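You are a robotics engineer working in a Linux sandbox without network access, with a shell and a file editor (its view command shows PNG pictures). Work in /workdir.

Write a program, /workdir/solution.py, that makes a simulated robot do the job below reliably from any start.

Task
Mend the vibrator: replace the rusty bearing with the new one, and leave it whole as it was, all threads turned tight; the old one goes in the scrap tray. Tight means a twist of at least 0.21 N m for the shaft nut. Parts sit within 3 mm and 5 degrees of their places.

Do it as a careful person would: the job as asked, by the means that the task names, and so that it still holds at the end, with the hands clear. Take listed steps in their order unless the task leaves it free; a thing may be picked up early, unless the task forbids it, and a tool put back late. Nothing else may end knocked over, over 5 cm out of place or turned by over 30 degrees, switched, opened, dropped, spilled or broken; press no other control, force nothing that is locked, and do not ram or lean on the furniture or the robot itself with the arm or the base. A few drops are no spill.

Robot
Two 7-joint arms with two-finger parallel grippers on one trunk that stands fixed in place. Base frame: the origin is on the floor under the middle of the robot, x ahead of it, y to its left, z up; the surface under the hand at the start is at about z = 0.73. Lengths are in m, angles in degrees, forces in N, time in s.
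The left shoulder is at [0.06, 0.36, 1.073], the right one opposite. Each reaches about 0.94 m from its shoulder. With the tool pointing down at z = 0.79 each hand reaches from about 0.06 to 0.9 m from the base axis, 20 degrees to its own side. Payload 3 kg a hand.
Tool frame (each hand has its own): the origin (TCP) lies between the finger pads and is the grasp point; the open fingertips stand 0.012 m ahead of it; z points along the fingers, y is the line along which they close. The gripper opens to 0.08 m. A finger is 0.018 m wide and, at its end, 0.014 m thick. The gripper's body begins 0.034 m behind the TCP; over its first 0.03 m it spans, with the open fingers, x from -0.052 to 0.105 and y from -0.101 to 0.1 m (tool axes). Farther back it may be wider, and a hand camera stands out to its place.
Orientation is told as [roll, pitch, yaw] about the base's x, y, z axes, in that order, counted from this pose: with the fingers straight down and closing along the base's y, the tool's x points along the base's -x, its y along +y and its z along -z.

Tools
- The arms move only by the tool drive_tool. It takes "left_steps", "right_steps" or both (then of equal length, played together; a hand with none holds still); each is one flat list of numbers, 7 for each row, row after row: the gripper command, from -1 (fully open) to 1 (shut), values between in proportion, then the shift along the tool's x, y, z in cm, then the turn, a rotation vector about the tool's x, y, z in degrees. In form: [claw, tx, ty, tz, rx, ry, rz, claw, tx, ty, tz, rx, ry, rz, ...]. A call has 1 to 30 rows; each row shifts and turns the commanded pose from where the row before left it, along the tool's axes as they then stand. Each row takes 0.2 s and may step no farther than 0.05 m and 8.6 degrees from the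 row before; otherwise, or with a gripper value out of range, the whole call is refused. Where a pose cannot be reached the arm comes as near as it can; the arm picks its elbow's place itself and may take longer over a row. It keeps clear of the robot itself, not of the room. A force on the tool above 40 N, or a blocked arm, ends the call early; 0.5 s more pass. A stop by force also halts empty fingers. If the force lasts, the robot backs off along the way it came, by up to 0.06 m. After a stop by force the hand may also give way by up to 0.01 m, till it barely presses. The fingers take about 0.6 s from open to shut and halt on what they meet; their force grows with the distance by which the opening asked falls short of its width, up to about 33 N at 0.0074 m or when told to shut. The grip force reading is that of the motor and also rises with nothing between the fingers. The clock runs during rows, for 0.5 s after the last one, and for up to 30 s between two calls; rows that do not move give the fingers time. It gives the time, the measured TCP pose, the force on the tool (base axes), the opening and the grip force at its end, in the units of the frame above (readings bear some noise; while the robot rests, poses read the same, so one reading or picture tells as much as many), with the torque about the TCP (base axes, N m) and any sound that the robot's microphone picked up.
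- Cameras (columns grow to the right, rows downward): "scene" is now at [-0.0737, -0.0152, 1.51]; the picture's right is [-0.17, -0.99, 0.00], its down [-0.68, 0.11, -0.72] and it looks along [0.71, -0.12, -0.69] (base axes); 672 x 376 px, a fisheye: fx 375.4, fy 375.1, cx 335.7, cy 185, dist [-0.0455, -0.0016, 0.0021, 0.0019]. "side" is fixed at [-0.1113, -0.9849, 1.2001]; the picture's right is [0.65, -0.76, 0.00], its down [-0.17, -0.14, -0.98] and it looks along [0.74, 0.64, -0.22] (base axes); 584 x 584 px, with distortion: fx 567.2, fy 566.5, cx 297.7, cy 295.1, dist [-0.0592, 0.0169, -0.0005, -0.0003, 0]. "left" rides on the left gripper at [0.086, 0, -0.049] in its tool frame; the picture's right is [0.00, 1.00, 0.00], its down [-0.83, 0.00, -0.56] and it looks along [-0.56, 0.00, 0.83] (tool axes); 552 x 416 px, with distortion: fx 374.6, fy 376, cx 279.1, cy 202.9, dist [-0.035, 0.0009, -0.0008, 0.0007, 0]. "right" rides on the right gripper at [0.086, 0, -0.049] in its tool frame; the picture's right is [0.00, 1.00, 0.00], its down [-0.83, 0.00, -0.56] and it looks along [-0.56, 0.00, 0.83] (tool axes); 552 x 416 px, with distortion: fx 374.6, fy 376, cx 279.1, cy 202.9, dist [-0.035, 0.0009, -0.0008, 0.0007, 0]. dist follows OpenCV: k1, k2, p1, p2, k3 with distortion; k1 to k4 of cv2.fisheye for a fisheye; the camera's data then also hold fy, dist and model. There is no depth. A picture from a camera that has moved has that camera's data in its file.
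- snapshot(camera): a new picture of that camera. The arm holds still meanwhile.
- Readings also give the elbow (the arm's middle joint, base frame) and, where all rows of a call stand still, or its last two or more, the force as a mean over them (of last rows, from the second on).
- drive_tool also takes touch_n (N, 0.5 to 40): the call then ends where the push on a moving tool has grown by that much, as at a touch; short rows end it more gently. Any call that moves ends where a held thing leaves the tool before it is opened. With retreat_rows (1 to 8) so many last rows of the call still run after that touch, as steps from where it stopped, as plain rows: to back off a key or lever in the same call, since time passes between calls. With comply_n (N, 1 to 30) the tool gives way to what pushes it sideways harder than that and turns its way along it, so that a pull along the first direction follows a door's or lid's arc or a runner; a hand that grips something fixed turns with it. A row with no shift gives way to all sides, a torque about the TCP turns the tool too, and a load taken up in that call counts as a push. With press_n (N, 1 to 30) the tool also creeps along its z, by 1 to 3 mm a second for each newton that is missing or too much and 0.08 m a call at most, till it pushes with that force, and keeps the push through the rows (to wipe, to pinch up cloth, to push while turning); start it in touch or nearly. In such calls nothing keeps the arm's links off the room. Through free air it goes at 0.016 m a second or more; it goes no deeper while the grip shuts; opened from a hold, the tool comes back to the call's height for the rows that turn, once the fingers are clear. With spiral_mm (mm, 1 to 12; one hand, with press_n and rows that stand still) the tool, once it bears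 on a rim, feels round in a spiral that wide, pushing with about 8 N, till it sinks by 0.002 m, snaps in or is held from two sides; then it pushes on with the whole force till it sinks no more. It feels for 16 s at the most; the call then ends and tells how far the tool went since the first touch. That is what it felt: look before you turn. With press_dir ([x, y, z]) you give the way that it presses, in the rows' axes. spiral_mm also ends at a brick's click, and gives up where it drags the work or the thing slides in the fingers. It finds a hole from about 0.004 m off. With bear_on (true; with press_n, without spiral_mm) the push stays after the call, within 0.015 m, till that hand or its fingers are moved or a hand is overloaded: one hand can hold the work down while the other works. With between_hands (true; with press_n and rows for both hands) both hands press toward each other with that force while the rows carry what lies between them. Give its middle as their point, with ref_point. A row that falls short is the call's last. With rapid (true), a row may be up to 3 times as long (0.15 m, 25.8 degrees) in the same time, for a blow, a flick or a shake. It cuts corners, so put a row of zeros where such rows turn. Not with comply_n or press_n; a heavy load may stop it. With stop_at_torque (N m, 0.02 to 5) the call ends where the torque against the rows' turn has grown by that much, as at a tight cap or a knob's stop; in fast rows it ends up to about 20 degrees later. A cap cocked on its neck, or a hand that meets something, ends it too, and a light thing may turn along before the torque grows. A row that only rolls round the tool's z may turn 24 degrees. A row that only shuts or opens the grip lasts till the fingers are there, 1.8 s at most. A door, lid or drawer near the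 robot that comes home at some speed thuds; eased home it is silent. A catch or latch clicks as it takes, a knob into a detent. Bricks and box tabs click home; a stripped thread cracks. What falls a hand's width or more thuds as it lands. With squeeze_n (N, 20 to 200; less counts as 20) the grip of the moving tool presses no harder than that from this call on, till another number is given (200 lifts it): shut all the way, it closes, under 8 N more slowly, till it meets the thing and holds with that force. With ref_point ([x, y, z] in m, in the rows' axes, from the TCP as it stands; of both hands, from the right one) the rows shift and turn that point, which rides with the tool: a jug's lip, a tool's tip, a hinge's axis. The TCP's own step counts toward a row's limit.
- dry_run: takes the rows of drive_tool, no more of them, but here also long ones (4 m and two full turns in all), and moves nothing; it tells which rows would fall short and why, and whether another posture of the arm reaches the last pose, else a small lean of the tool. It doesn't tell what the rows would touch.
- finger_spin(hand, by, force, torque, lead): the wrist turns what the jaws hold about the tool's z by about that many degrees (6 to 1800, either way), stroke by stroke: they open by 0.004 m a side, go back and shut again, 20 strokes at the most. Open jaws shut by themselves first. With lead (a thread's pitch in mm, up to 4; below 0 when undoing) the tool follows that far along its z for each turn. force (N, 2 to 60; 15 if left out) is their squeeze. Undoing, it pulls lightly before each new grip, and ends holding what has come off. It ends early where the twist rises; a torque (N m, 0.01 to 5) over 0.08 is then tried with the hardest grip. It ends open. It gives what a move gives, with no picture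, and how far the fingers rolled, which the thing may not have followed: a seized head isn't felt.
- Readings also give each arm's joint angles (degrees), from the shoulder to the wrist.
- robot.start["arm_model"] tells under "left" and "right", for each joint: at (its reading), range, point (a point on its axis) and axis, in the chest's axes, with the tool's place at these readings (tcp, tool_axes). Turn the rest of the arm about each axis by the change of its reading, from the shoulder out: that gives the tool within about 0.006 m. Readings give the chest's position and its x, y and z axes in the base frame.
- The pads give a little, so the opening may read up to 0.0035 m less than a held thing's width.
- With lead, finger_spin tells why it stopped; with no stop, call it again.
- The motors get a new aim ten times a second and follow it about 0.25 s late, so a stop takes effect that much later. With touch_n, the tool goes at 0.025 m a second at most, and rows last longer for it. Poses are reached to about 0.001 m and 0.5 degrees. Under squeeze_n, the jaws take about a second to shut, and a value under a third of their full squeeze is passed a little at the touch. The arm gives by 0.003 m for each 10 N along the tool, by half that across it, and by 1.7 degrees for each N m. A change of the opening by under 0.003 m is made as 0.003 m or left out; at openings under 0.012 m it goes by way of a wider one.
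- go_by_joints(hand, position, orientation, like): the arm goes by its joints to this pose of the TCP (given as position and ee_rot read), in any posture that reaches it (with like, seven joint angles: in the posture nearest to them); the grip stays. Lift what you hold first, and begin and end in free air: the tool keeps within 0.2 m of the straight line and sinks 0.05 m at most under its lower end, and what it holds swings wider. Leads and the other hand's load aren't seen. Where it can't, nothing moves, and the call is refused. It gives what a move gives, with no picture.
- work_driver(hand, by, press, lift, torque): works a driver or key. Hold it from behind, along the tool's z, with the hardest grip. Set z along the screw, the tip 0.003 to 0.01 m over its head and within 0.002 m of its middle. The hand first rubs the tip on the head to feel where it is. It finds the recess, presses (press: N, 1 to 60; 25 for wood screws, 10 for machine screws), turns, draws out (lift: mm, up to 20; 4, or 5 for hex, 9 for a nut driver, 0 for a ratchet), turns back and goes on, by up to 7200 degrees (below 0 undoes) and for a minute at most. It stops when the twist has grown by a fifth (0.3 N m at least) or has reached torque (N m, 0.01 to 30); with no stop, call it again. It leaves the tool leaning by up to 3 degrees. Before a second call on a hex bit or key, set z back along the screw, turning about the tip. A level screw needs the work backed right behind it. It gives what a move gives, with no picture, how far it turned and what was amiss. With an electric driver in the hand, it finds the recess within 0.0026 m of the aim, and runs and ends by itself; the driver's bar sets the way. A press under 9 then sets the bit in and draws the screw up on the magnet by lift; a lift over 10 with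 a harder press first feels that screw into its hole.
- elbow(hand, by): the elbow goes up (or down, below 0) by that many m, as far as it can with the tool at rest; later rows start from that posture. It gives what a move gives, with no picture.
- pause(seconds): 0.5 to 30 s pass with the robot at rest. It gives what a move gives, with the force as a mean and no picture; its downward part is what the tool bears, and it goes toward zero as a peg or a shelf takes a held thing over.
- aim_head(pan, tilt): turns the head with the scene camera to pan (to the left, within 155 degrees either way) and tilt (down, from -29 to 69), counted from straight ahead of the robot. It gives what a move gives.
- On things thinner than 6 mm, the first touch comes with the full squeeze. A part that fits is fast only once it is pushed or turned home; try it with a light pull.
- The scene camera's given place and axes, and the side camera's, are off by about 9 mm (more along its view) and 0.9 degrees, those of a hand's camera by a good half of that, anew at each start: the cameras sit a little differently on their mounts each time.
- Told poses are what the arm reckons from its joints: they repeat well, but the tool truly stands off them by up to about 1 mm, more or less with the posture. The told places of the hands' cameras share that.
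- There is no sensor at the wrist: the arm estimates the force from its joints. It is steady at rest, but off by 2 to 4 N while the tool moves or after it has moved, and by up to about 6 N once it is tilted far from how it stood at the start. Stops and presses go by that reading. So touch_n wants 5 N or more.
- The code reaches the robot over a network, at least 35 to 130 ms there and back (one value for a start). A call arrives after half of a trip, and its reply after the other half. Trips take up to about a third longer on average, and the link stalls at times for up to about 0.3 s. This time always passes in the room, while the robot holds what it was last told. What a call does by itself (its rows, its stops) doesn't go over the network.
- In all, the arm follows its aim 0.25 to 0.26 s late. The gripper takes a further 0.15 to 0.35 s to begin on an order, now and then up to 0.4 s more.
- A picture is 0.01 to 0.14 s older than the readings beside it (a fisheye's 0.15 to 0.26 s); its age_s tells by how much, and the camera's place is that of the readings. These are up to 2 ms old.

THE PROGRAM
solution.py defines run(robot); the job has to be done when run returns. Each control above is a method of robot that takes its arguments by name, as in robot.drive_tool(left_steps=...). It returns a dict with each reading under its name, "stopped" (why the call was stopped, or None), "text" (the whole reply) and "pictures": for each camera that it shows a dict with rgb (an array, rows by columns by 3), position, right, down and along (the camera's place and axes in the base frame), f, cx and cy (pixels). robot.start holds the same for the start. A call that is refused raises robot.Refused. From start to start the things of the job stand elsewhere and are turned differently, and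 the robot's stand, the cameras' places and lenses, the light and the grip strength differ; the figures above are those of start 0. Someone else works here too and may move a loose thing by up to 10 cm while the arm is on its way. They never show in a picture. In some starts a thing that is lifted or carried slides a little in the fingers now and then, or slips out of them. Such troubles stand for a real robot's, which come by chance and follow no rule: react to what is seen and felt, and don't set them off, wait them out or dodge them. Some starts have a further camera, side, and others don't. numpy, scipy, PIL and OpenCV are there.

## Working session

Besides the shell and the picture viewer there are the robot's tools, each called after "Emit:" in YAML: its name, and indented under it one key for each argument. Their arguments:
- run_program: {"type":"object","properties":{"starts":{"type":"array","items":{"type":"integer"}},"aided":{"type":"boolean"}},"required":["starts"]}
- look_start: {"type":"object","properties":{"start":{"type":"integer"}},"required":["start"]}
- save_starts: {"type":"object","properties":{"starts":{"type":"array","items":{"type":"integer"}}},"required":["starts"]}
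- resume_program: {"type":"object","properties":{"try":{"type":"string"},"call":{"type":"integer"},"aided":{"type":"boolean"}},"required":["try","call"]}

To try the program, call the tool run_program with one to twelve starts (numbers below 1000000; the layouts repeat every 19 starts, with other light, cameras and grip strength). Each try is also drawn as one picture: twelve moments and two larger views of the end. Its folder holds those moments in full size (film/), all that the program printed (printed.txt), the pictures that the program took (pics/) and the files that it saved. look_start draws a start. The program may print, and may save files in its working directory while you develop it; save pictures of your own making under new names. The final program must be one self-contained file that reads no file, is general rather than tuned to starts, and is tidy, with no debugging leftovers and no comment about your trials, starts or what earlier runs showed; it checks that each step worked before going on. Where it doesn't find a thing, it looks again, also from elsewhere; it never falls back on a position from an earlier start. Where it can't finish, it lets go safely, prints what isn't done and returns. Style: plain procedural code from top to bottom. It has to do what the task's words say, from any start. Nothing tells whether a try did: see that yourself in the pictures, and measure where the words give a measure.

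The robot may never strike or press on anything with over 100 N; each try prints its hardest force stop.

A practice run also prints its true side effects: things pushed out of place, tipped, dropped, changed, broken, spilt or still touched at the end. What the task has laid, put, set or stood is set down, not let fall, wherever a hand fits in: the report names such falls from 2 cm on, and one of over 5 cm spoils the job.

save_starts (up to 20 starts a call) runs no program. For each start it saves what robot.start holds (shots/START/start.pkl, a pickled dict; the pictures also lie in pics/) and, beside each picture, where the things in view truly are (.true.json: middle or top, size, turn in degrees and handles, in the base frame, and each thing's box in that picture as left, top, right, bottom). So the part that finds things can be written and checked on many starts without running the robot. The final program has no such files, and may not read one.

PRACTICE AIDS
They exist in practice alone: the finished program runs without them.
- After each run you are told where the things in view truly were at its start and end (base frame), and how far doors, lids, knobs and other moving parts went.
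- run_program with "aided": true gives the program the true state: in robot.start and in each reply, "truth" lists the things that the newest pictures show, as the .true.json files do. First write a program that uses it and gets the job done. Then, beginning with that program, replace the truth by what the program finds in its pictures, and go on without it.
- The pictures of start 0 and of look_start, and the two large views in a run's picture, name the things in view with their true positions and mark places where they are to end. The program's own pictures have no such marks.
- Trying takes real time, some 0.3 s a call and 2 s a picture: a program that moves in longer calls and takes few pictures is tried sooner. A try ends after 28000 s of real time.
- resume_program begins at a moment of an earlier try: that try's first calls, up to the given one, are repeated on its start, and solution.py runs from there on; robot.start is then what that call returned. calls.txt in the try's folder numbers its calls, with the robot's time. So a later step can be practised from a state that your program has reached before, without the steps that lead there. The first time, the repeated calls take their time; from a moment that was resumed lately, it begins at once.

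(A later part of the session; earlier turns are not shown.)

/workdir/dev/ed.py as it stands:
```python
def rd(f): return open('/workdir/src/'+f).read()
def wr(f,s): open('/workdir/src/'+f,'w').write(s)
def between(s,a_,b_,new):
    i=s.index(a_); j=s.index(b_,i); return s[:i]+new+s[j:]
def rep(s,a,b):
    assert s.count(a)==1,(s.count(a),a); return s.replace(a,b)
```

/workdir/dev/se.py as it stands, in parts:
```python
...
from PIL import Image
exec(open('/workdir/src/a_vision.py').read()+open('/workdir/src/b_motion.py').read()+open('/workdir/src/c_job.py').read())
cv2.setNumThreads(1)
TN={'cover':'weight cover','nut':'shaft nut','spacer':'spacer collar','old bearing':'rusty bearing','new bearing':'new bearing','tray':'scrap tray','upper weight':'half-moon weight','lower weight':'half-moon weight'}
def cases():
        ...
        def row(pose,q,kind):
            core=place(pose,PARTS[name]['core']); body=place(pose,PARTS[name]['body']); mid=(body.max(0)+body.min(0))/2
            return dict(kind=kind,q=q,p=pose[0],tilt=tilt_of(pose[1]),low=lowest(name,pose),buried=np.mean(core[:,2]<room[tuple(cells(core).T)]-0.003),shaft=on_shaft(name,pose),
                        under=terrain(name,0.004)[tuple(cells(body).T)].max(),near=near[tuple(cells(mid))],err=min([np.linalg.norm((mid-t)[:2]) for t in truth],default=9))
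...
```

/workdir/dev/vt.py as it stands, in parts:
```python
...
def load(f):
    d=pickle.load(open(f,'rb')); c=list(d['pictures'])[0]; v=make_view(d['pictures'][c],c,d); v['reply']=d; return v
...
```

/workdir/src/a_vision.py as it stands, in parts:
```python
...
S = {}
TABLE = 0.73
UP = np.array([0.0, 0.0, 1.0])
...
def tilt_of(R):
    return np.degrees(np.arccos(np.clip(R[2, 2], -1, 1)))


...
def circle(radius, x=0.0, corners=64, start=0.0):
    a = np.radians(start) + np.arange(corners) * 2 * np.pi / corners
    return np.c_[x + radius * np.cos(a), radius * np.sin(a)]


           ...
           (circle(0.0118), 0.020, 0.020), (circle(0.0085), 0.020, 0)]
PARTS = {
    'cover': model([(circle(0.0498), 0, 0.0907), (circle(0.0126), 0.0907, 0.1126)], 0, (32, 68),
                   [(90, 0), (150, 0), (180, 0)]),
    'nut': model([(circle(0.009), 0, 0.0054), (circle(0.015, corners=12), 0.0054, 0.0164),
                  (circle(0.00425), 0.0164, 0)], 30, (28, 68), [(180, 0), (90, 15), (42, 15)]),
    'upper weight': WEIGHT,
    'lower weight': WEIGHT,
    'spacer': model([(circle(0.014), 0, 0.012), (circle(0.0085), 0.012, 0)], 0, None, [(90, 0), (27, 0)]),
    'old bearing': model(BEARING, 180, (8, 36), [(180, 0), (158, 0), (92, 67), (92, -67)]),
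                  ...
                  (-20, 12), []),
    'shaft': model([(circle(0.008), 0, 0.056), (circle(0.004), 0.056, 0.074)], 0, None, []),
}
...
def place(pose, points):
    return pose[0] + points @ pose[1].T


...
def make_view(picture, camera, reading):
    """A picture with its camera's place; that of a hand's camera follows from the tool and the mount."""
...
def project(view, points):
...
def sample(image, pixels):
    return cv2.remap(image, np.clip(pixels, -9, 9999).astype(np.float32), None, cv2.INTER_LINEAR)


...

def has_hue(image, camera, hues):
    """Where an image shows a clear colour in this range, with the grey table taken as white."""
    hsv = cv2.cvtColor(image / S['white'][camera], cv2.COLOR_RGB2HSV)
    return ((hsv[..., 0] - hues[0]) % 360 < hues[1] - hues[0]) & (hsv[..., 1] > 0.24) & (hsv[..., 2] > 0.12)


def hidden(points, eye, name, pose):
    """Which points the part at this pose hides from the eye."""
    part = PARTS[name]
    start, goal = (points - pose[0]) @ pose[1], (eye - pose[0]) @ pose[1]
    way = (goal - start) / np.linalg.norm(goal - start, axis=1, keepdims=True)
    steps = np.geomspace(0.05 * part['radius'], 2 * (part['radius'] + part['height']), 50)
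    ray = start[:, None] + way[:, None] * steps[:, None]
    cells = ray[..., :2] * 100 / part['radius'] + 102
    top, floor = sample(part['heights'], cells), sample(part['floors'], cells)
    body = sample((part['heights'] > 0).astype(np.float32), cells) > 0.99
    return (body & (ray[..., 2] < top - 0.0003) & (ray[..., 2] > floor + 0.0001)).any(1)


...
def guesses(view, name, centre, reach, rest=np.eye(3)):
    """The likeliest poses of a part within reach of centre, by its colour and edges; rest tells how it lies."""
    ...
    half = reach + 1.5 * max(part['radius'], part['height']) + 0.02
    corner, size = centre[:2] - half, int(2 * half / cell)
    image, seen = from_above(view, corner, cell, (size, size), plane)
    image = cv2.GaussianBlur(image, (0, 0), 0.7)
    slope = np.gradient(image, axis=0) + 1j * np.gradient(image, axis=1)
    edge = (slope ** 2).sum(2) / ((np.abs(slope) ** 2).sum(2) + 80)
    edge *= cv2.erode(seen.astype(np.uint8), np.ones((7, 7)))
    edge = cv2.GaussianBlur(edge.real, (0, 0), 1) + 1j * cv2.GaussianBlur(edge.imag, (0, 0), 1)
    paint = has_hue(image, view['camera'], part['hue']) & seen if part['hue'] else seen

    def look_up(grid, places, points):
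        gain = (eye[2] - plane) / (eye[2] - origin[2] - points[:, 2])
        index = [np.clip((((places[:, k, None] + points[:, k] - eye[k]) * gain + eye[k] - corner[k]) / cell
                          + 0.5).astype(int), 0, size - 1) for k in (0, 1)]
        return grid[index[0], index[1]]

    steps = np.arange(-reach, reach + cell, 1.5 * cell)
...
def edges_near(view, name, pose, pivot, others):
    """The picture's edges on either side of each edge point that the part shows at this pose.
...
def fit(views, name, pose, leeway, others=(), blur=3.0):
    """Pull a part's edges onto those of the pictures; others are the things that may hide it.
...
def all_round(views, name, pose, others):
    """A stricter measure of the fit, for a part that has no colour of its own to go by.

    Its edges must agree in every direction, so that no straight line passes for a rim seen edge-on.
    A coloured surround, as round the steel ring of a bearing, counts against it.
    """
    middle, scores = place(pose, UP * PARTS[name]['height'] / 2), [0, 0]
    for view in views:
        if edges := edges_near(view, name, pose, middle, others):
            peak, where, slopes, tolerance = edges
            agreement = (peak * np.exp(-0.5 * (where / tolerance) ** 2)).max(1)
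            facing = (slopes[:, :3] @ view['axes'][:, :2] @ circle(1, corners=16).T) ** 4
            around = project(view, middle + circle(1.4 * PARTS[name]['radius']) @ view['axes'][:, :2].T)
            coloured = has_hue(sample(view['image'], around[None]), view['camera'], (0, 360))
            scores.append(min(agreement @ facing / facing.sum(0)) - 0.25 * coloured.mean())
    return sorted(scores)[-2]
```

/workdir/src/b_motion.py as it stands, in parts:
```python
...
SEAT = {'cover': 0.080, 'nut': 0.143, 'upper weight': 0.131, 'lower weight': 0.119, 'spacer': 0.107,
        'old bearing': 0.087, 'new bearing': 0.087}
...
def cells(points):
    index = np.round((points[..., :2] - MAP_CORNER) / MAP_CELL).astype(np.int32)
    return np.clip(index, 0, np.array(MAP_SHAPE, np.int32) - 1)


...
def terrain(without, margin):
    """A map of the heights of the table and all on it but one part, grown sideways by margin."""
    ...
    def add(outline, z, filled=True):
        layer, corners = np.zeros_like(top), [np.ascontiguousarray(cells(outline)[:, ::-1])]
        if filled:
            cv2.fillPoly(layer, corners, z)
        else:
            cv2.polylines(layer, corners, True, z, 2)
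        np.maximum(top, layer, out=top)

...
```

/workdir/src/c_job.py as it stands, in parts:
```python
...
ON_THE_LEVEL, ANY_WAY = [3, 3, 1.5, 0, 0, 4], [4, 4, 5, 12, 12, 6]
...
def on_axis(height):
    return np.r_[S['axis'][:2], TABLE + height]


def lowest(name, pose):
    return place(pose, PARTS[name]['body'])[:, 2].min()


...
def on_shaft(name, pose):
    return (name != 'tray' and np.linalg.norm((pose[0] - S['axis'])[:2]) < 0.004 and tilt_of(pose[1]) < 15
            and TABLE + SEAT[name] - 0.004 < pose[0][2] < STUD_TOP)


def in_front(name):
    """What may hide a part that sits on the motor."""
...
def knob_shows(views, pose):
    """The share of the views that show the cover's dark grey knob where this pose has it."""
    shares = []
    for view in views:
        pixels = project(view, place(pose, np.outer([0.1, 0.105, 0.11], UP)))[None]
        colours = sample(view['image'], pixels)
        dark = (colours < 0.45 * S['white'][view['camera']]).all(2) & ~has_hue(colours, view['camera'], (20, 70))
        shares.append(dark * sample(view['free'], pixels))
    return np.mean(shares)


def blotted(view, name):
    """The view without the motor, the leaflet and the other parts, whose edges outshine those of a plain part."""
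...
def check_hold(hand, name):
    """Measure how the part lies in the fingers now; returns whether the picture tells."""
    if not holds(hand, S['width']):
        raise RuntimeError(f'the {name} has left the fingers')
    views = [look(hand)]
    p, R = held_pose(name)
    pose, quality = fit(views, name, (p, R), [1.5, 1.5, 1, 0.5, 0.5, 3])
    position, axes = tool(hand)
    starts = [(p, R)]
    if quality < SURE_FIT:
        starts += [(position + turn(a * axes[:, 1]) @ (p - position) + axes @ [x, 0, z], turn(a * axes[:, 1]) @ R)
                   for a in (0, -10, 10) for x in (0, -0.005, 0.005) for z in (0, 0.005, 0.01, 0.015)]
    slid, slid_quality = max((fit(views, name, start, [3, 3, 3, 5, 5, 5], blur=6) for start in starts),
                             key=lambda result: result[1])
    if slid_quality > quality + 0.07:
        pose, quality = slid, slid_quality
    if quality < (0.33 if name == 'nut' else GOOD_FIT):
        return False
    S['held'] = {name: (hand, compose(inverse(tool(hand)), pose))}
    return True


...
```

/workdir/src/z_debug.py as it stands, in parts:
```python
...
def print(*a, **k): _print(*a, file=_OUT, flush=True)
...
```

View /workdir/dev/m.png

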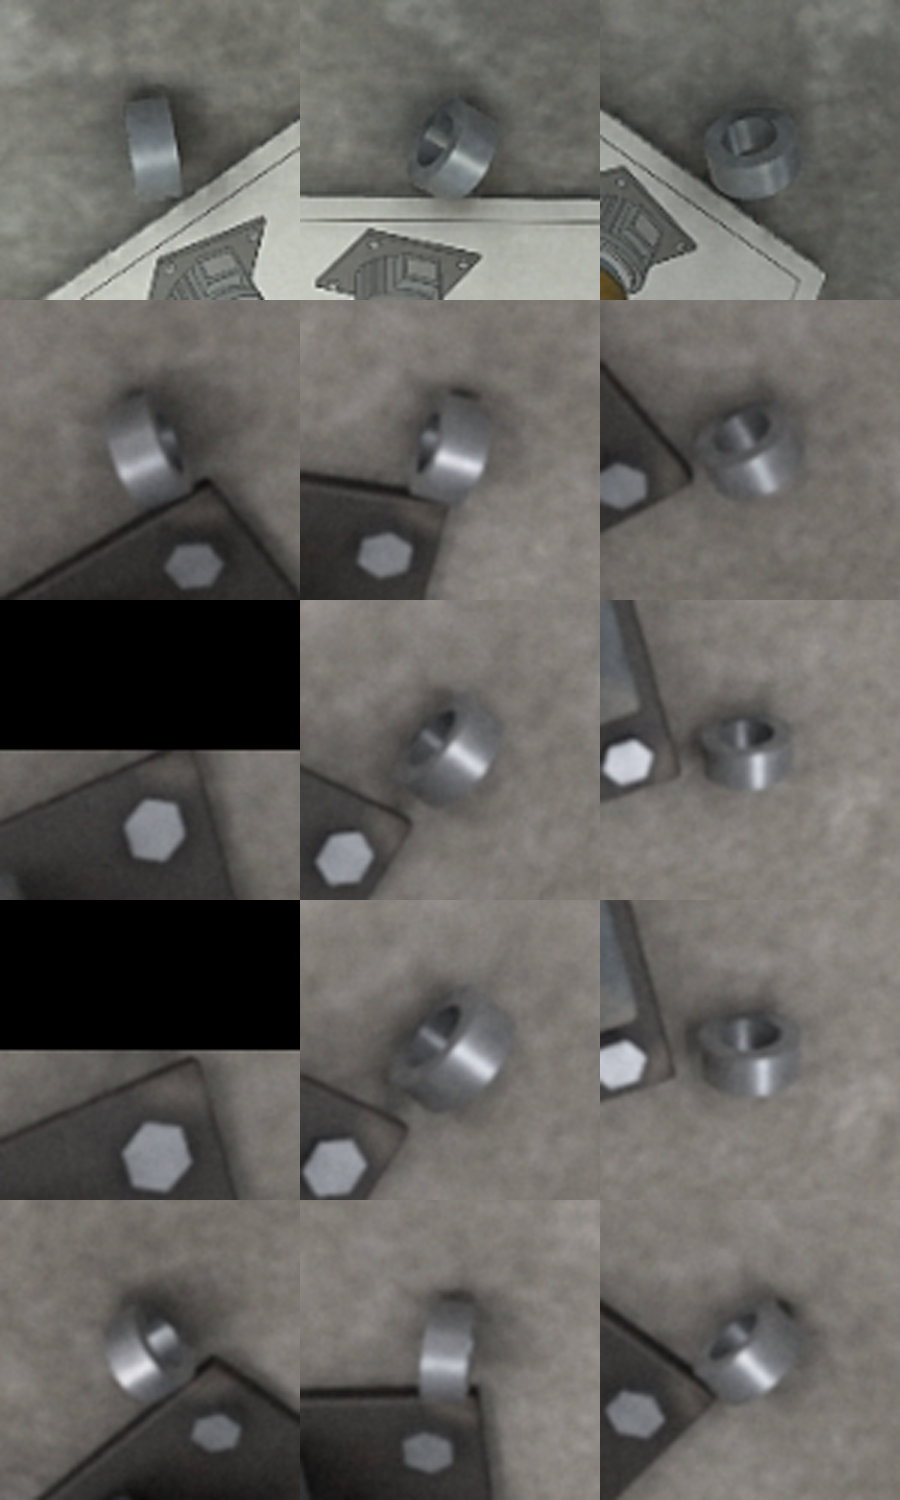

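```bash
cd /workdir && cat > dev/tint.py <<'E'
import sys; sys.argv=['x']; __name__='m'
exec(open('/workdir/dev/se.py').read())
np.set_printoptions(precision=3,suppress=True,linewidth=200)
tiles=[]
for d in sorted(glob.glob('/workdir/runs/0[35]*'))[::-1][:60]:
    if not os.path.exists(d+'/log.pkl') or not os.path.exists(d+'/state.pkl'): continue
    L=pickle.load(open(d+'/log.pkl','rb')); st=pickle.load(open(d+'/state.pkl','rb'))
    P=sorted((p for p in glob.glob(d+'/pics/*.png') if not os.path.basename(p).startswith('000_')),key=lambda p:int(os.path.basename(p).split('_')[0]))[-len(L):]
    if len(P)!=len(L): continue
    rows=[]
    for e,p in zip(L,P):
        if e['camera']=='scene' or e['camera'] not in e['white'] or 'spacer' in e['held']: continue
        tr=[t for t in e['now'].get('truth') or [] if t['name']=='spacer collar' and t['centre'][2]<0.75]
        if not tr or len(rows)>=12: continue
        S.clear(); S.update(st); S.update(mount=dict(e['mount']),white=dict(e['white']),at=dict(e['at']),stack=list(e['stack']),axis=e['axis'],now=e['now'])
        v=make_view(dict(e['picture'],rgb=np.array(Image.open(p).convert('RGB'))),e['camera'],e['now'])
        mid=np.array(tr[0]['centre']); px=project(v,mid+np.vstack([circle(r,corners=16) for r in (0.006,0.009,0.011)])@v['axes'][:,:2].T)[None]
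        if sample(v['free'],px).min()<1: continue
        im=cv2.GaussianBlur(v['image'],(0,0),1.5)/S['white'][e['camera']]; b=(im[...,2]-im[...,0])/(im[...,2]+im[...,0])
        ring=project(v,mid+np.vstack([circle(r,corners=32) for r in (0.03,0.04,0.05)])@v['axes'][:,:2].T)[None]
        tb=sample(b,ring)[sample(v['free'],ring)>0.99]
        table=(v['free']>0)&(np.abs(b)<0.1)&(im.min(2)>0.6)&(im.max(2)<1.4)
        rows.append([*np.percentile(sample(b,px),[20,50,80]),np.median(tb),*np.percentile(b[table],[5,50,95])])
    if rows: print(os.path.basename(d),len(rows),np.median(rows,0),'min',np.min(rows,0)[1].round(3))
E
timeout 550 python dev/tint.py
```

```text
051_start310 12 [ 0.042  0.054  0.062 -0.001 -0.009 -0.001  0.026] min 0.049
051_start309 12 [ 0.047  0.056  0.064 -0.002 -0.016 -0.004  0.014] min 0.046
051_start308 12 [ 0.051  0.062  0.068  0.001 -0.009  0.     0.009] min 0.057
051_start307 12 [ 0.036  0.059  0.066  0.002 -0.009 -0.     0.011] min 0.052
051_start306 12 [ 0.041  0.058  0.065  0.003 -0.007  0.002  0.011] min 0.049
051_start305 12 [ 0.046  0.057  0.064  0.001 -0.006  0.001  0.034] min 0.046
051_start303 7 [ 0.043  0.062  0.077  0.002 -0.008  0.006  0.017] min 0.053
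050_start304 4 [-0.406 -0.292 -0.151 -0.206 -0.019 -0.008  0.047] min -0.411
050_start303 12 [ 0.037  0.056  0.063 -0.001 -0.009  0.005  0.016] min 0.025
050_start3027 12 [ 0.038  0.058  0.067  0.    -0.009  0.002  0.017] min -0.003
050_start302 12 [ 0.035  0.063  0.069  0.    -0.015 -0.002  0.014] min 0.039
050_start3016 9 [ 0.052  0.065  0.073  0.004 -0.011  0.003  0.016] min 0.049
050_start301 6 [ 0.033  0.058  0.063 -0.003 -0.008  0.002  0.014] min 0.04
050_start2015 9 [ 0.034  0.072  0.083  0.002 -0.02   0.003  0.012] min 0.047
037_start235 10 [ 0.041  0.058  0.068  0.004 -0.001  0.005  0.012] min 0.049
037_start234 4 [ 0.027  0.055  0.059  0.003 -0.012  0.001  0.033] min 0.05
037_start233 3 [-0.005  0.043  0.049  0.005 -0.01  -0.001  0.01 ] min 0.042
037_start232 5 [ 0.035  0.049  0.058  0.003 -0.008  0.002  0.018] min 0.037
037_start231 4 [ 0.035  0.06   0.066  0.003 -0.005  0.001  0.032] min 0.059
037_start230 6 [ 0.025  0.059  0.065  0.002 -0.012 -0.001  0.037] min 0.053
037_start229 2 [ 0.006  0.056  0.063  0.007 -0.007  0.006  0.02 ] min 0.054
037_start228 8 [ 0.039  0.051  0.062 -0.003 -0.013 -0.003  0.012] min 0.039
037_start227 4 [ 0.028  0.059  0.068  0.002 -0.004  0.004  0.038] min 0.043
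037_start226 4 [ 0.005  0.048  0.053 -0.01  -0.021 -0.013 -0.   ] min 0.046
037_start225 4 [ 0.031  0.06   0.069  0.001 -0.005  0.001  0.035] min 0.055
037_start224 7 [ 0.036  0.059  0.064 -0.007 -0.012 -0.001  0.008] min 0.043
036_start223 9 [ 0.046  0.066  0.072 -0.    -0.011  0.001  0.017] min 0.046
036_start222 2 [ 0.02   0.058  0.071 -0.004 -0.008  0.     0.007] min 0.055
036_start221 2 [ 0.012  0.057  0.069  0.    -0.007  0.003  0.012] min 0.056
036_start220 2 [0.024 0.058 0.065 0.007 0.001 0.007 0.016] min 0.057
036_start219 3 [ 0.017  0.066  0.077  0.001 -0.005  0.003  0.011] min 0.058
036_start218 5 [ 0.053  0.058  0.066  0.001 -0.011 -0.     0.055] min 0.057
036_start217 7 [ 0.009  0.054  0.069  0.004 -0.009  0.003  0.019] min 0.048
036_start216 9 [ 0.04   0.056  0.062  0.001 -0.004  0.002  0.009] min 0.043
036_start215 12 [ 0.053  0.064  0.072  0.003 -0.008  0.002  0.024] min 0.051
036_start214 3 [ 0.003  0.045  0.052 -0.001 -0.008 -0.002  0.006] min 0.045
036_start213 9 [ 0.023  0.065  0.073  0.002 -0.012  0.001  0.016] min 0.048
036_start204 4 [ 0.044  0.07   0.077  0.004 -0.003  0.003  0.04 ] min 0.069
035_start212 8 [ 0.041  0.066  0.076  0.007 -0.006  0.004  0.015] min 0.054
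035_start211 2 [ 0.016  0.055  0.059  0.009 -0.008  0.006  0.018] min 0.053
035_start188 12 [ 0.043  0.062  0.067 -0.002 -0.013 -0.002  0.032] min 0.031
035_start181 11 [ 0.037  0.056  0.065  0.002 -0.008  0.001  0.008] min 0.046
035_start176 5 [ 0.03   0.052  0.07  -0.001 -0.005  0.002  0.012] min 0.05
035_start175 12 [ 0.04   0.065  0.071  0.003 -0.007  0.006  0.02 ] min 0.046
035_start173 12 [ 0.041  0.058  0.067  0.005 -0.006  0.004  0.014] min 0.046
033_start175 10 [ 0.038  0.049  0.055  0.001 -0.014  0.     0.01 ] min 0.015
```

```bash
cd /workdir && python - <<'E'
exec(open('/workdir/dev/ed.py').read())
s=rd('a_vision.py')
s=between(s,"def has_hue(","def hidden(",'''def has_hue(image, camera, first, last, palest=0.24, deepest=1):
    """Where an image shows a colour in this range of hues and saturations, with the grey table taken as white."""
    hue, saturation, value = cv2.split(cv2.cvtColor(image / S['white'][camera], cv2.COLOR_RGB2HSV))
    return ((hue - first) % 360 < last - first) & (palest < saturation) & (saturation <= deepest) & (value > 0.12)


''')
s=rep(s,"has_hue(image, view['camera'], part['hue']) & seen if part['hue'] else seen","has_hue(image, view['camera'], *part['hue']) & seen")
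s=rep(s,"view['camera'], (0, 360))","view['camera'], 0, 360)")
s=rep(s,"0.012, 0)], 0, None, [(90, 0), (27, 0)])","0.012, 0)], 0, STEEL, [(90, 0), (27, 0)])")
s=rep(s,"0.056, 0.074)], 0, None, [])","0.056, 0.074)], 0, STEEL, [])")
s=rep(s,"PARTS = {\n","STEEL = (190, 260, 0.06, 0.22)\nPARTS = {\n")
wr('a_vision.py',s)
s=rd('c_job.py')
s=rep(s,"view['camera'], (20, 70))","view['camera'], 20, 70)")
wr('c_job.py',s)
E
grep -n "has_hue" src/*.py
cat > dev/ss.py <<'E'
import sys,time; ARG=sys.argv[1:]; sys.argv=['x']; __name__='m'
exec(open('/workdir/dev/se.py').read())
k,n=int(ARG[0]),int(ARG[1]); cache={}; OUT=[]
def feats(views,name,pose,others):
    F=[]; middle=place(pose,UP*0.006)
    for view in views:
        if edges:=edges_near(view,name,pose,middle,others):
            peak,where,slopes,tol=edges; facing=(slopes[:,:3]@view['axes'][:,:2]@circle(1,corners=16).T)**4
            s2=225*peak/(1-peak); row=[]
            for c in (15,8):
                a=(s2/(s2+c*c)*np.exp(-0.5*(where/tol)**2)).max(1); row.append(min(a@facing/facing.sum(0)))
            col=lambda r:sample(view['image'],project(view,middle+circle(r*0.014)@view['axes'][:,:2].T)[None])
            core=sample(view['image'],project(view,place(pose,PARTS[name]['core']))[None])
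            F.append(row+[has_hue(col(1.4),view['camera'],0,360).mean(),has_hue(core,view['camera'],*STEEL).mean(),has_hue(col(1.4),view['camera'],*STEEL).mean()])
    return np.array(F)
C=[(d,g) for d,g in cases() if g[-1]['finds'][0][0]=='spacer' and 2<=len(g)<=3]
seen=set(); D=[]
for d,g in C:
    key=(d,tuple(np.round(g[0]['picture']['position'],2)),str([t['centre'] for t in g[1]['now'].get('truth') or [] if t['name']=='spacer collar']))
    if key not in seen: seen.add(key); D.append((d,g))
D.sort(key=lambda c:not any(t['name']=='spacer collar' for g in c[1] for t in g['now'].get('truth') or []))
print(len(C),len(D),flush=True)
for d,grp in D[k::n]:
    e=grp[-1]; name='spacer'; t0=time.process_time()
    if d not in cache: cache={d:pickle.load(open(d+'/state.pkl','rb'))}
    st=cache[d]
    if 'leaflet' not in st: continue
    S.clear(); S.update(st); S.update(mount=dict(e['mount']),white=dict(e['white']),at=dict(e['at']),stack=list(e['stack']),axis=e['axis'],now=e['now'])
    views=[make_view(dict(g['picture'],rgb=np.array(Image.open(g['file']).convert('RGB'))),g['camera'],g['now']) for g in grp]
    p=grp[0]['picture']; centre=np.array(p['position'])+0.32*np.array(p['along']); high=abs(centre[2]-TABLE)>0.012
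    if high: centre=np.array(p['position'])+0.24*np.array(p['along']); centre=on_axis(0.095 if centre[2]<TABLE+0.115 else 0.135)
    else: centre[2]=TABLE
    reach=0.06 if high else 0.17
    starts=[(kind,g) for kind,V in (('plain',views),('blot',[blotted(v,name) for v in views if not high])) for v in V for rest in [np.eye(3),*PARTS[name]['toppled']] for g,_ in guesses(v,name,centre,reach,rest)]
    if high: starts+=[('shaft',g) for h in np.arange(SEAT[name],0.16,0.005) for g,_ in guesses(views[1],name,on_axis(h),0.002)[:1]]
    tr=[t for g in grp for t in g['now'].get('truth') or [] if t['name']==TN[name]]
    room=terrain(name,0); rows=[]
    for kind,s in starts:
        pose,q=fit(views,name,s,ANY_WAY,in_front(name),blur=6); core=place(pose,PARTS[name]['core'])
        if q<0.2 or not(on_shaft(name,pose) or np.mean(core[:,2]<room[tuple(cells(core).T)]-0.003)<0.35): continue
        mid=place(pose,UP*0.006)
        rows.append(dict(kind=kind,q=q,mid=mid,tilt=tilt_of(pose[1]),low=lowest(name,pose),shaft=on_shaft(name,pose),err=min([np.linalg.norm(mid-t['centre']) for t in tr],default=9),f=feats(views,name,pose,in_front(name))))
    OUT.append(dict(run=os.path.basename(d),n=e['n'],high=high,centre=centre,truth=[(t['centre'],t.get('tilt')) for t in tr],rows=rows,cpu=time.process_time()-t0))
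    pickle.dump(OUT,open(f'/workdir/dev/ss{k}.pkl','wb'))
print('done')
E
(OMP_NUM_THREADS=1 OPENBLAS_NUM_THREADS=1 python dev/ss.py 0 2 > dev/ss0.txt 2>&1 &) ; (OMP_NUM_THREADS=1 OPENBLAS_NUM_THREADS=1 python dev/ss.py 1 2 > dev/ss1.txt 2>&1 &); sleep 420; cat dev/ss?.txt; python -c "
import pickle
for k in (0,1):
    O=pickle.load(open(f'/workdir/dev/ss{k}.pkl','rb')); print(len(O),[round(o['cpu']) for o in O])"
```

```text
src/a_vision.py:215:def has_hue(image, camera, first, last, palest=0.24, deepest=1):
src/a_vision.py:312:    paint = has_hue(image, view['camera'], *part['hue']) & seen
src/a_vision.py:422:            coloured = has_hue(sample(view['image'], around[None]), view['camera'], 0, 360)
src/c_job.py:182:        dark = (colours < 0.45 * S['white'][view['camera']]).all(2) & ~has_hue(colours, view['camera'], 20, 70)
364 256
364 256
35 [12, 18, 11, 20, 11, 15, 20, 15, 7, 8, 8, 11, 7, 19, 7, 17, 7, 8, 8, 14, 9, 5, 19, 7, 22, 14, 7, 18, 8, 8, 11, 6, 9, 6, 19]
36 [16, 14, 12, 15, 7, 12, 12, 8, 17, 7, 8, 14, 7, 15, 8, 7, 17, 5, 13, 6, 6, 8, 11, 7, 14, 17, 8, 9, 9, 7, 5, 7, 9, 43, 16, 9]
```

```bash
cd /workdir && cat > dev/st.py <<'E'
import pickle, numpy as np, sys
np.set_printoptions(precision=2,suppress=True,linewidth=200)
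O=[o for k in (0,1) for o in pickle.load(open(f'/workdir/dev/ss{k}.pkl','rb'))]
print(len(O))
def score(r,w):
    if len(r['f'])<2: return 0
    return np.sort(r['f']@w)[-2]-40*max(0.727-r['low'],0)
def report(w,kinds=('plain','blot','shaft'),show=12):
    T,F=[],[]
    for o in O:
        rows=[r for r in o['rows'] if r['kind'] in kinds]
        inside=[t for t in o['truth'] if np.linalg.norm((np.array(t[0])-o['centre'])[:2])<(0.06 if o['high'] else 0.165) and o['high']==(t[0][2]>0.8)]
        good=[r for r in rows if r['err']<0.004]
        if inside:
            b=max(good,key=lambda r:score(r,w),default=None)
            T.append((score(b,w) if b else 0,o['run'],o['n'],inside[0],np.median(b['f'],0) if b else None))
        bad=[r for r in rows if r['err']>0.02 and (r['err']<9 or r['q']<0.69)]
        if bad:
            b=max(bad,key=lambda r:score(r,w)); F.append((score(b,w),o['run'],o['n'],b['mid'].round(3).tolist(),round(b['tilt']),b['shaft'],np.median(b['f'],0) if len(b['f']) else None))
    print(w,kinds,len(T))
    for t in sorted(T,key=lambda t:t[0])[:show]: print('  T %.2f'%t[0],*t[1:])
    for t in sorted(F,key=lambda t:-t[0])[:show]: print('  F %.2f'%t[0],*t[1:])
if __name__=='__main__':
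    report([1,0,-0.25,0.2,0]); report([0,1,-0.25,0.1,0])
E
sleep 500; cat dev/ss?.txt; python dev/st.py
```

```text
364 256
364 256
178
[1, 0, -0.25, 0.2, 0] ('plain', 'blot', 'shaft') 47
  T 0.40 051_start310 650 ([0.579, -0.025, 0.743], 90) [0.25 0.36 0.   0.73 0.  ]
  T 0.54 051_start310 1242 ([0.579, -0.025, 0.743], 90) [0.37 0.52 0.   0.84 0.  ]
  T 0.56 051_start310 511 ([0.579, -0.025, 0.743], 90) [0.38 0.49 0.   0.89 0.  ]
  T 0.56 051_start310 684 ([0.579, -0.025, 0.743], 90) [0.39 0.51 0.   0.84 0.  ]
  T 0.56 051_start310 343 ([0.579, -0.025, 0.743], 90) [0.39 0.49 0.   0.96 0.  ]
  T 0.57 051_start310 325 ([0.579, -0.025, 0.743], 90) [0.38 0.47 0.   0.93 0.  ]
  T 0.57 051_start310 625 ([0.579, -0.025, 0.743], 90) [0.39 0.53 0.   0.91 0.  ]
  T 0.57 051_start310 493 ([0.579, -0.025, 0.743], 90) [0.38 0.53 0.   0.96 0.  ]
  T 0.60 051_start310 780 ([0.579, -0.025, 0.743], 90) [0.42 0.55 0.   0.91 0.  ]
  T 0.71 051_start308 369 ([0.568, -0.012, 0.743], 90) [0.52 0.67 0.   0.98 0.  ]
  T 0.75 051_start309 315 ([0.776, -0.473, 0.743], 90) [0.56 0.7  0.   0.91 0.  ]
  T 0.75 051_start310 135 ([0.68, -0.099, 0.843], 0) [0.72 0.84 0.53 0.82 0.42]
  F 0.80 050_start303 255 [0.512, -0.075, 0.736] 0 False [0.64 0.72 0.   0.84 0.  ]
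  F 0.63 050_start304 179 [0.428, -0.116, 0.746] 28 False [0.57 0.6  0.48 0.8  0.17]
  F 0.60 051_start308 199 [0.585, 0.316, 0.748] 26 False [0.58 0.63 0.44 0.73 0.2 ]
  F 0.59 050_start304 165 [0.437, -0.072, 0.749] 29 False [0.54 0.57 0.5  0.71 0.14]
  F 0.58 050_start302 270 [0.679, 0.101, 0.841] 14 True [0.48 0.53 0.44 0.93 0.56]
  F 0.57 050_start302 322 [0.676, 0.101, 0.844] 22 False [0.53 0.58 0.55 0.89 0.45]
  F 0.56 050_start303 372 [0.679, -0.052, 0.843] 13 True [0.5  0.55 0.48 0.89 0.48]
  F 0.55 050_start303 236 [0.549, 0.001, 0.749] 39 False [0.56 0.62 0.62 0.64 0.11]
  F 0.55 050_start2015 259 [0.727, 0.0, 0.844] 20 False [0.48 0.55 0.45 0.84 0.5 ]
  F 0.55 050_start3027 326 [0.679, -0.102, 0.842] 16 False [0.47 0.51 0.44 0.93 0.53]
  F 0.54 050_start301 245 [0.677, -0.1, 0.844] 22 False [0.5  0.56 0.5  0.8  0.47]
  F 0.54 051_start310 331 [0.681, -0.102, 0.842] 16 False [0.46 0.53 0.47 0.93 0.52]
[0, 1, -0.25, 0.1, 0] ('plain', 'blot', 'shaft') 47
  T 0.43 051_start310 650 ([0.579, -0.025, 0.743], 90) [0.25 0.36 0.   0.73 0.  ]
  T 0.57 051_start310 325 ([0.579, -0.025, 0.743], 90) [0.36 0.48 0.   0.87 0.  ]
  T 0.57 051_start310 511 ([0.579, -0.025, 0.743], 90) [0.38 0.49 0.   0.89 0.  ]
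  T 0.59 051_start310 343 ([0.579, -0.025, 0.743], 90) [0.39 0.49 0.   0.93 0.  ]
  T 0.60 051_start310 684 ([0.579, -0.025, 0.743], 90) [0.39 0.51 0.   0.84 0.  ]
  T 0.62 051_start310 625 ([0.579, -0.025, 0.743], 90) [0.39 0.53 0.   0.91 0.  ]
  T 0.62 051_start310 1242 ([0.579, -0.025, 0.743], 90) [0.36 0.54 0.   0.84 0.  ]
  T 0.63 051_start310 493 ([0.579, -0.025, 0.743], 90) [0.38 0.53 0.   0.96 0.  ]
  T 0.65 051_start310 780 ([0.579, -0.025, 0.743], 90) [0.42 0.55 0.   0.91 0.  ]
  T 0.75 050_start3027 195 ([0.352, -0.094, 0.748], 0) [0.78 0.82 0.59 0.78 0.  ]
  T 0.77 051_start308 369 ([0.568, -0.012, 0.743], 90) [0.52 0.67 0.   0.98 0.  ]
  T 0.79 051_start310 135 ([0.68, -0.099, 0.843], 0) [0.72 0.84 0.53 0.82 0.42]
  F 0.81 050_start303 255 [0.512, -0.075, 0.736] 0 False [0.64 0.72 0.   0.84 0.  ]
  F 0.59 050_start304 179 [0.431, -0.118, 0.745] 5 False [0.6  0.64 0.5  0.82 0.19]
  F 0.58 051_start308 199 [0.585, 0.316, 0.748] 26 False [0.58 0.63 0.44 0.73 0.2 ]
  F 0.55 050_start303 236 [0.549, 0.001, 0.749] 39 False [0.56 0.62 0.62 0.64 0.11]
  F 0.53 050_start302 270 [0.679, 0.101, 0.841] 14 True [0.48 0.53 0.44 0.93 0.56]
  F 0.53 050_start302 322 [0.676, 0.101, 0.844] 22 False [0.53 0.58 0.55 0.89 0.45]
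  F 0.53 050_start304 165 [0.437, -0.072, 0.749] 29 False [0.54 0.57 0.5  0.71 0.14]
  F 0.52 050_start2015 259 [0.727, 0.0, 0.844] 20 False [0.48 0.55 0.45 0.84 0.5 ]
  F 0.52 050_start301 245 [0.677, -0.1, 0.844] 22 False [0.5  0.56 0.5  0.8  0.47]
  F 0.52 051_start310 331 [0.681, -0.102, 0.842] 16 False [0.46 0.53 0.47 0.93 0.52]
  F 0.52 031_start188 335 [0.68, 0.101, 0.841] 16 False [0.44 0.55 0.45 0.89 0.5 ]
  F 0.52 051_start310 613 [0.679, -0.098, 0.843] 11 True [0.45 0.54 0.47 0.91 0.52]
```

```bash
cd /workdir && cat dev/ss?.txt && python - <<'E'
import sys; sys.path.insert(0,'/workdir/dev')
from st import *
report([1,0,-0.55,0.3,0],show=14)
report([1,0,-0.55,0.3,0],kinds=('plain','shaft'),show=10)
E
```

```text
364 256
done
364 256
done
256
[1, 0, -0.55, 0.3, 0] ('plain', 'blot', 'shaft') 47
  T 0.47 051_start310 650 ([0.579, -0.025, 0.743], 90) [0.25 0.36 0.   0.73 0.  ]
  T 0.63 051_start310 1242 ([0.579, -0.025, 0.743], 90) [0.37 0.52 0.   0.84 0.  ]
  T 0.64 051_start310 684 ([0.579, -0.025, 0.743], 90) [0.39 0.51 0.   0.84 0.  ]
  T 0.64 051_start310 343 ([0.579, -0.025, 0.743], 90) [0.39 0.49 0.   0.96 0.  ]
  T 0.65 051_start310 511 ([0.579, -0.025, 0.743], 90) [0.38 0.49 0.   0.89 0.  ]
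  T 0.66 051_start310 625 ([0.579, -0.025, 0.743], 90) [0.39 0.53 0.   0.91 0.  ]
  T 0.66 051_start310 325 ([0.579, -0.025, 0.743], 90) [0.38 0.47 0.   0.93 0.  ]
  T 0.67 051_start310 493 ([0.579, -0.025, 0.743], 90) [0.38 0.53 0.   0.96 0.  ]
  T 0.67 051_start310 135 ([0.68, -0.099, 0.843], 0) [0.72 0.84 0.53 0.82 0.42]
  T 0.69 051_start310 780 ([0.579, -0.025, 0.743], 90) [0.42 0.55 0.   0.91 0.  ]
  T 0.71 050_start3027 195 ([0.352, -0.094, 0.748], 0) [0.78 0.82 0.59 0.78 0.  ]
  T 0.81 051_start308 369 ([0.568, -0.012, 0.743], 90) [0.52 0.67 0.   0.98 0.  ]
  T 0.84 051_start309 315 ([0.776, -0.473, 0.743], 90) [0.56 0.7  0.   0.91 0.  ]
  T 0.91 036_start223 202 ([0.634, -0.028, 0.736], 0) [0.61 0.7  0.   0.98 0.  ]
  F 0.97 051_start310 214 [0.41, 0.017, 0.735] 1 False [0.69 0.79 0.   0.91 0.  ]
  F 0.89 050_start303 255 [0.512, -0.075, 0.736] 0 False [0.64 0.72 0.   0.84 0.  ]
  F 0.57 050_start304 269 [0.411, -0.117, 0.746] 9 False [0.58 0.6  0.47 0.89 0.23]
  F 0.57 050_start304 179 [0.428, -0.116, 0.746] 28 False [0.57 0.6  0.48 0.8  0.17]
  F 0.56 050_start302 334 [0.622, -0.018, 0.742] 40 False [0.3  0.39 0.   0.87 0.22]
  F 0.56 050_start304 293 [0.409, -0.205, 0.744] 30 False [0.57 0.6  0.5  0.82 0.19]
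  F 0.53 050_start304 257 [0.418, -0.184, 0.747] 26 False [0.59 0.61 0.53 0.82 0.19]
  F 0.53 022_start8 161 [0.48, -0.104, 0.735] 21 False [0.46 0.52 0.11 0.73 0.  ]
  F 0.53 051_start308 199 [0.585, 0.316, 0.748] 26 False [0.58 0.63 0.44 0.73 0.2 ]
  F 0.53 050_start302 270 [0.679, 0.101, 0.841] 16 False [0.48 0.53 0.42 0.93 0.58]
  F 0.52 050_start304 165 [0.436, -0.072, 0.75] 29 False [0.53 0.56 0.48 0.78 0.14]
  F 0.52 050_start304 243 [0.419, -0.184, 0.745] 16 False [0.59 0.62 0.59 0.73 0.22]
  F 0.51 050_start3027 326 [0.679, -0.102, 0.842] 16 False [0.47 0.51 0.44 0.93 0.53]
  F 0.51 051_start304 291 [0.67, -0.112, 0.753] 82 False [0.3  0.36 0.   0.71 0.48]
[1, 0, -0.55, 0.3, 0] ('plain', 'shaft') 47
  T 0.00 051_start310 325 ([0.579, -0.025, 0.743], 90) None
  T 0.00 051_start310 493 ([0.579, -0.025, 0.743], 90) None
  T 0.00 051_start308 369 ([0.568, -0.012, 0.743], 90) None
  T 0.00 051_start310 625 ([0.579, -0.025, 0.743], 90) None
  T 0.00 051_start310 650 ([0.579, -0.025, 0.743], 90) None
  T 0.00 051_start310 780 ([0.579, -0.025, 0.743], 90) None
  T 0.34 051_start310 343 ([0.579, -0.025, 0.743], 90) [0.15 0.24 0.   0.64 0.  ]
  T 0.37 051_start310 511 ([0.579, -0.025, 0.743], 90) [0.19 0.29 0.   0.51 0.  ]
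  T 0.42 051_start310 684 ([0.579, -0.025, 0.743], 90) [0.2  0.29 0.   0.71 0.  ]
  T 0.51 051_start310 1242 ([0.579, -0.025, 0.743], 90) [0.3  0.39 0.   0.71 0.  ]
  F 0.97 051_start310 214 [0.41, 0.017, 0.735] 1 False [0.69 0.79 0.   0.91 0.  ]
  F 0.89 050_start303 255 [0.512, -0.075, 0.736] 0 False [0.64 0.72 0.   0.84 0.  ]
  F 0.57 050_start304 269 [0.411, -0.117, 0.746] 9 False [0.58 0.6  0.47 0.89 0.23]
  F 0.57 050_start304 179 [0.428, -0.116, 0.746] 28 False [0.57 0.6  0.48 0.8  0.17]
  F 0.56 050_start304 293 [0.409, -0.205, 0.744] 30 False [0.57 0.6  0.5  0.82 0.19]
  F 0.53 050_start304 257 [0.418, -0.184, 0.747] 26 False [0.59 0.61 0.53 0.82 0.19]
  F 0.53 022_start8 161 [0.48, -0.104, 0.735] 21 False [0.46 0.52 0.11 0.73 0.  ]
  F 0.53 051_start308 199 [0.585, 0.316, 0.748] 26 False [0.58 0.63 0.44 0.73 0.2 ]
  F 0.53 050_start302 270 [0.679, 0.101, 0.841] 16 False [0.48 0.53 0.42 0.93 0.58]
  F 0.52 050_start304 165 [0.436, -0.072, 0.75] 29 False [0.53 0.56 0.48 0.78 0.14]
```

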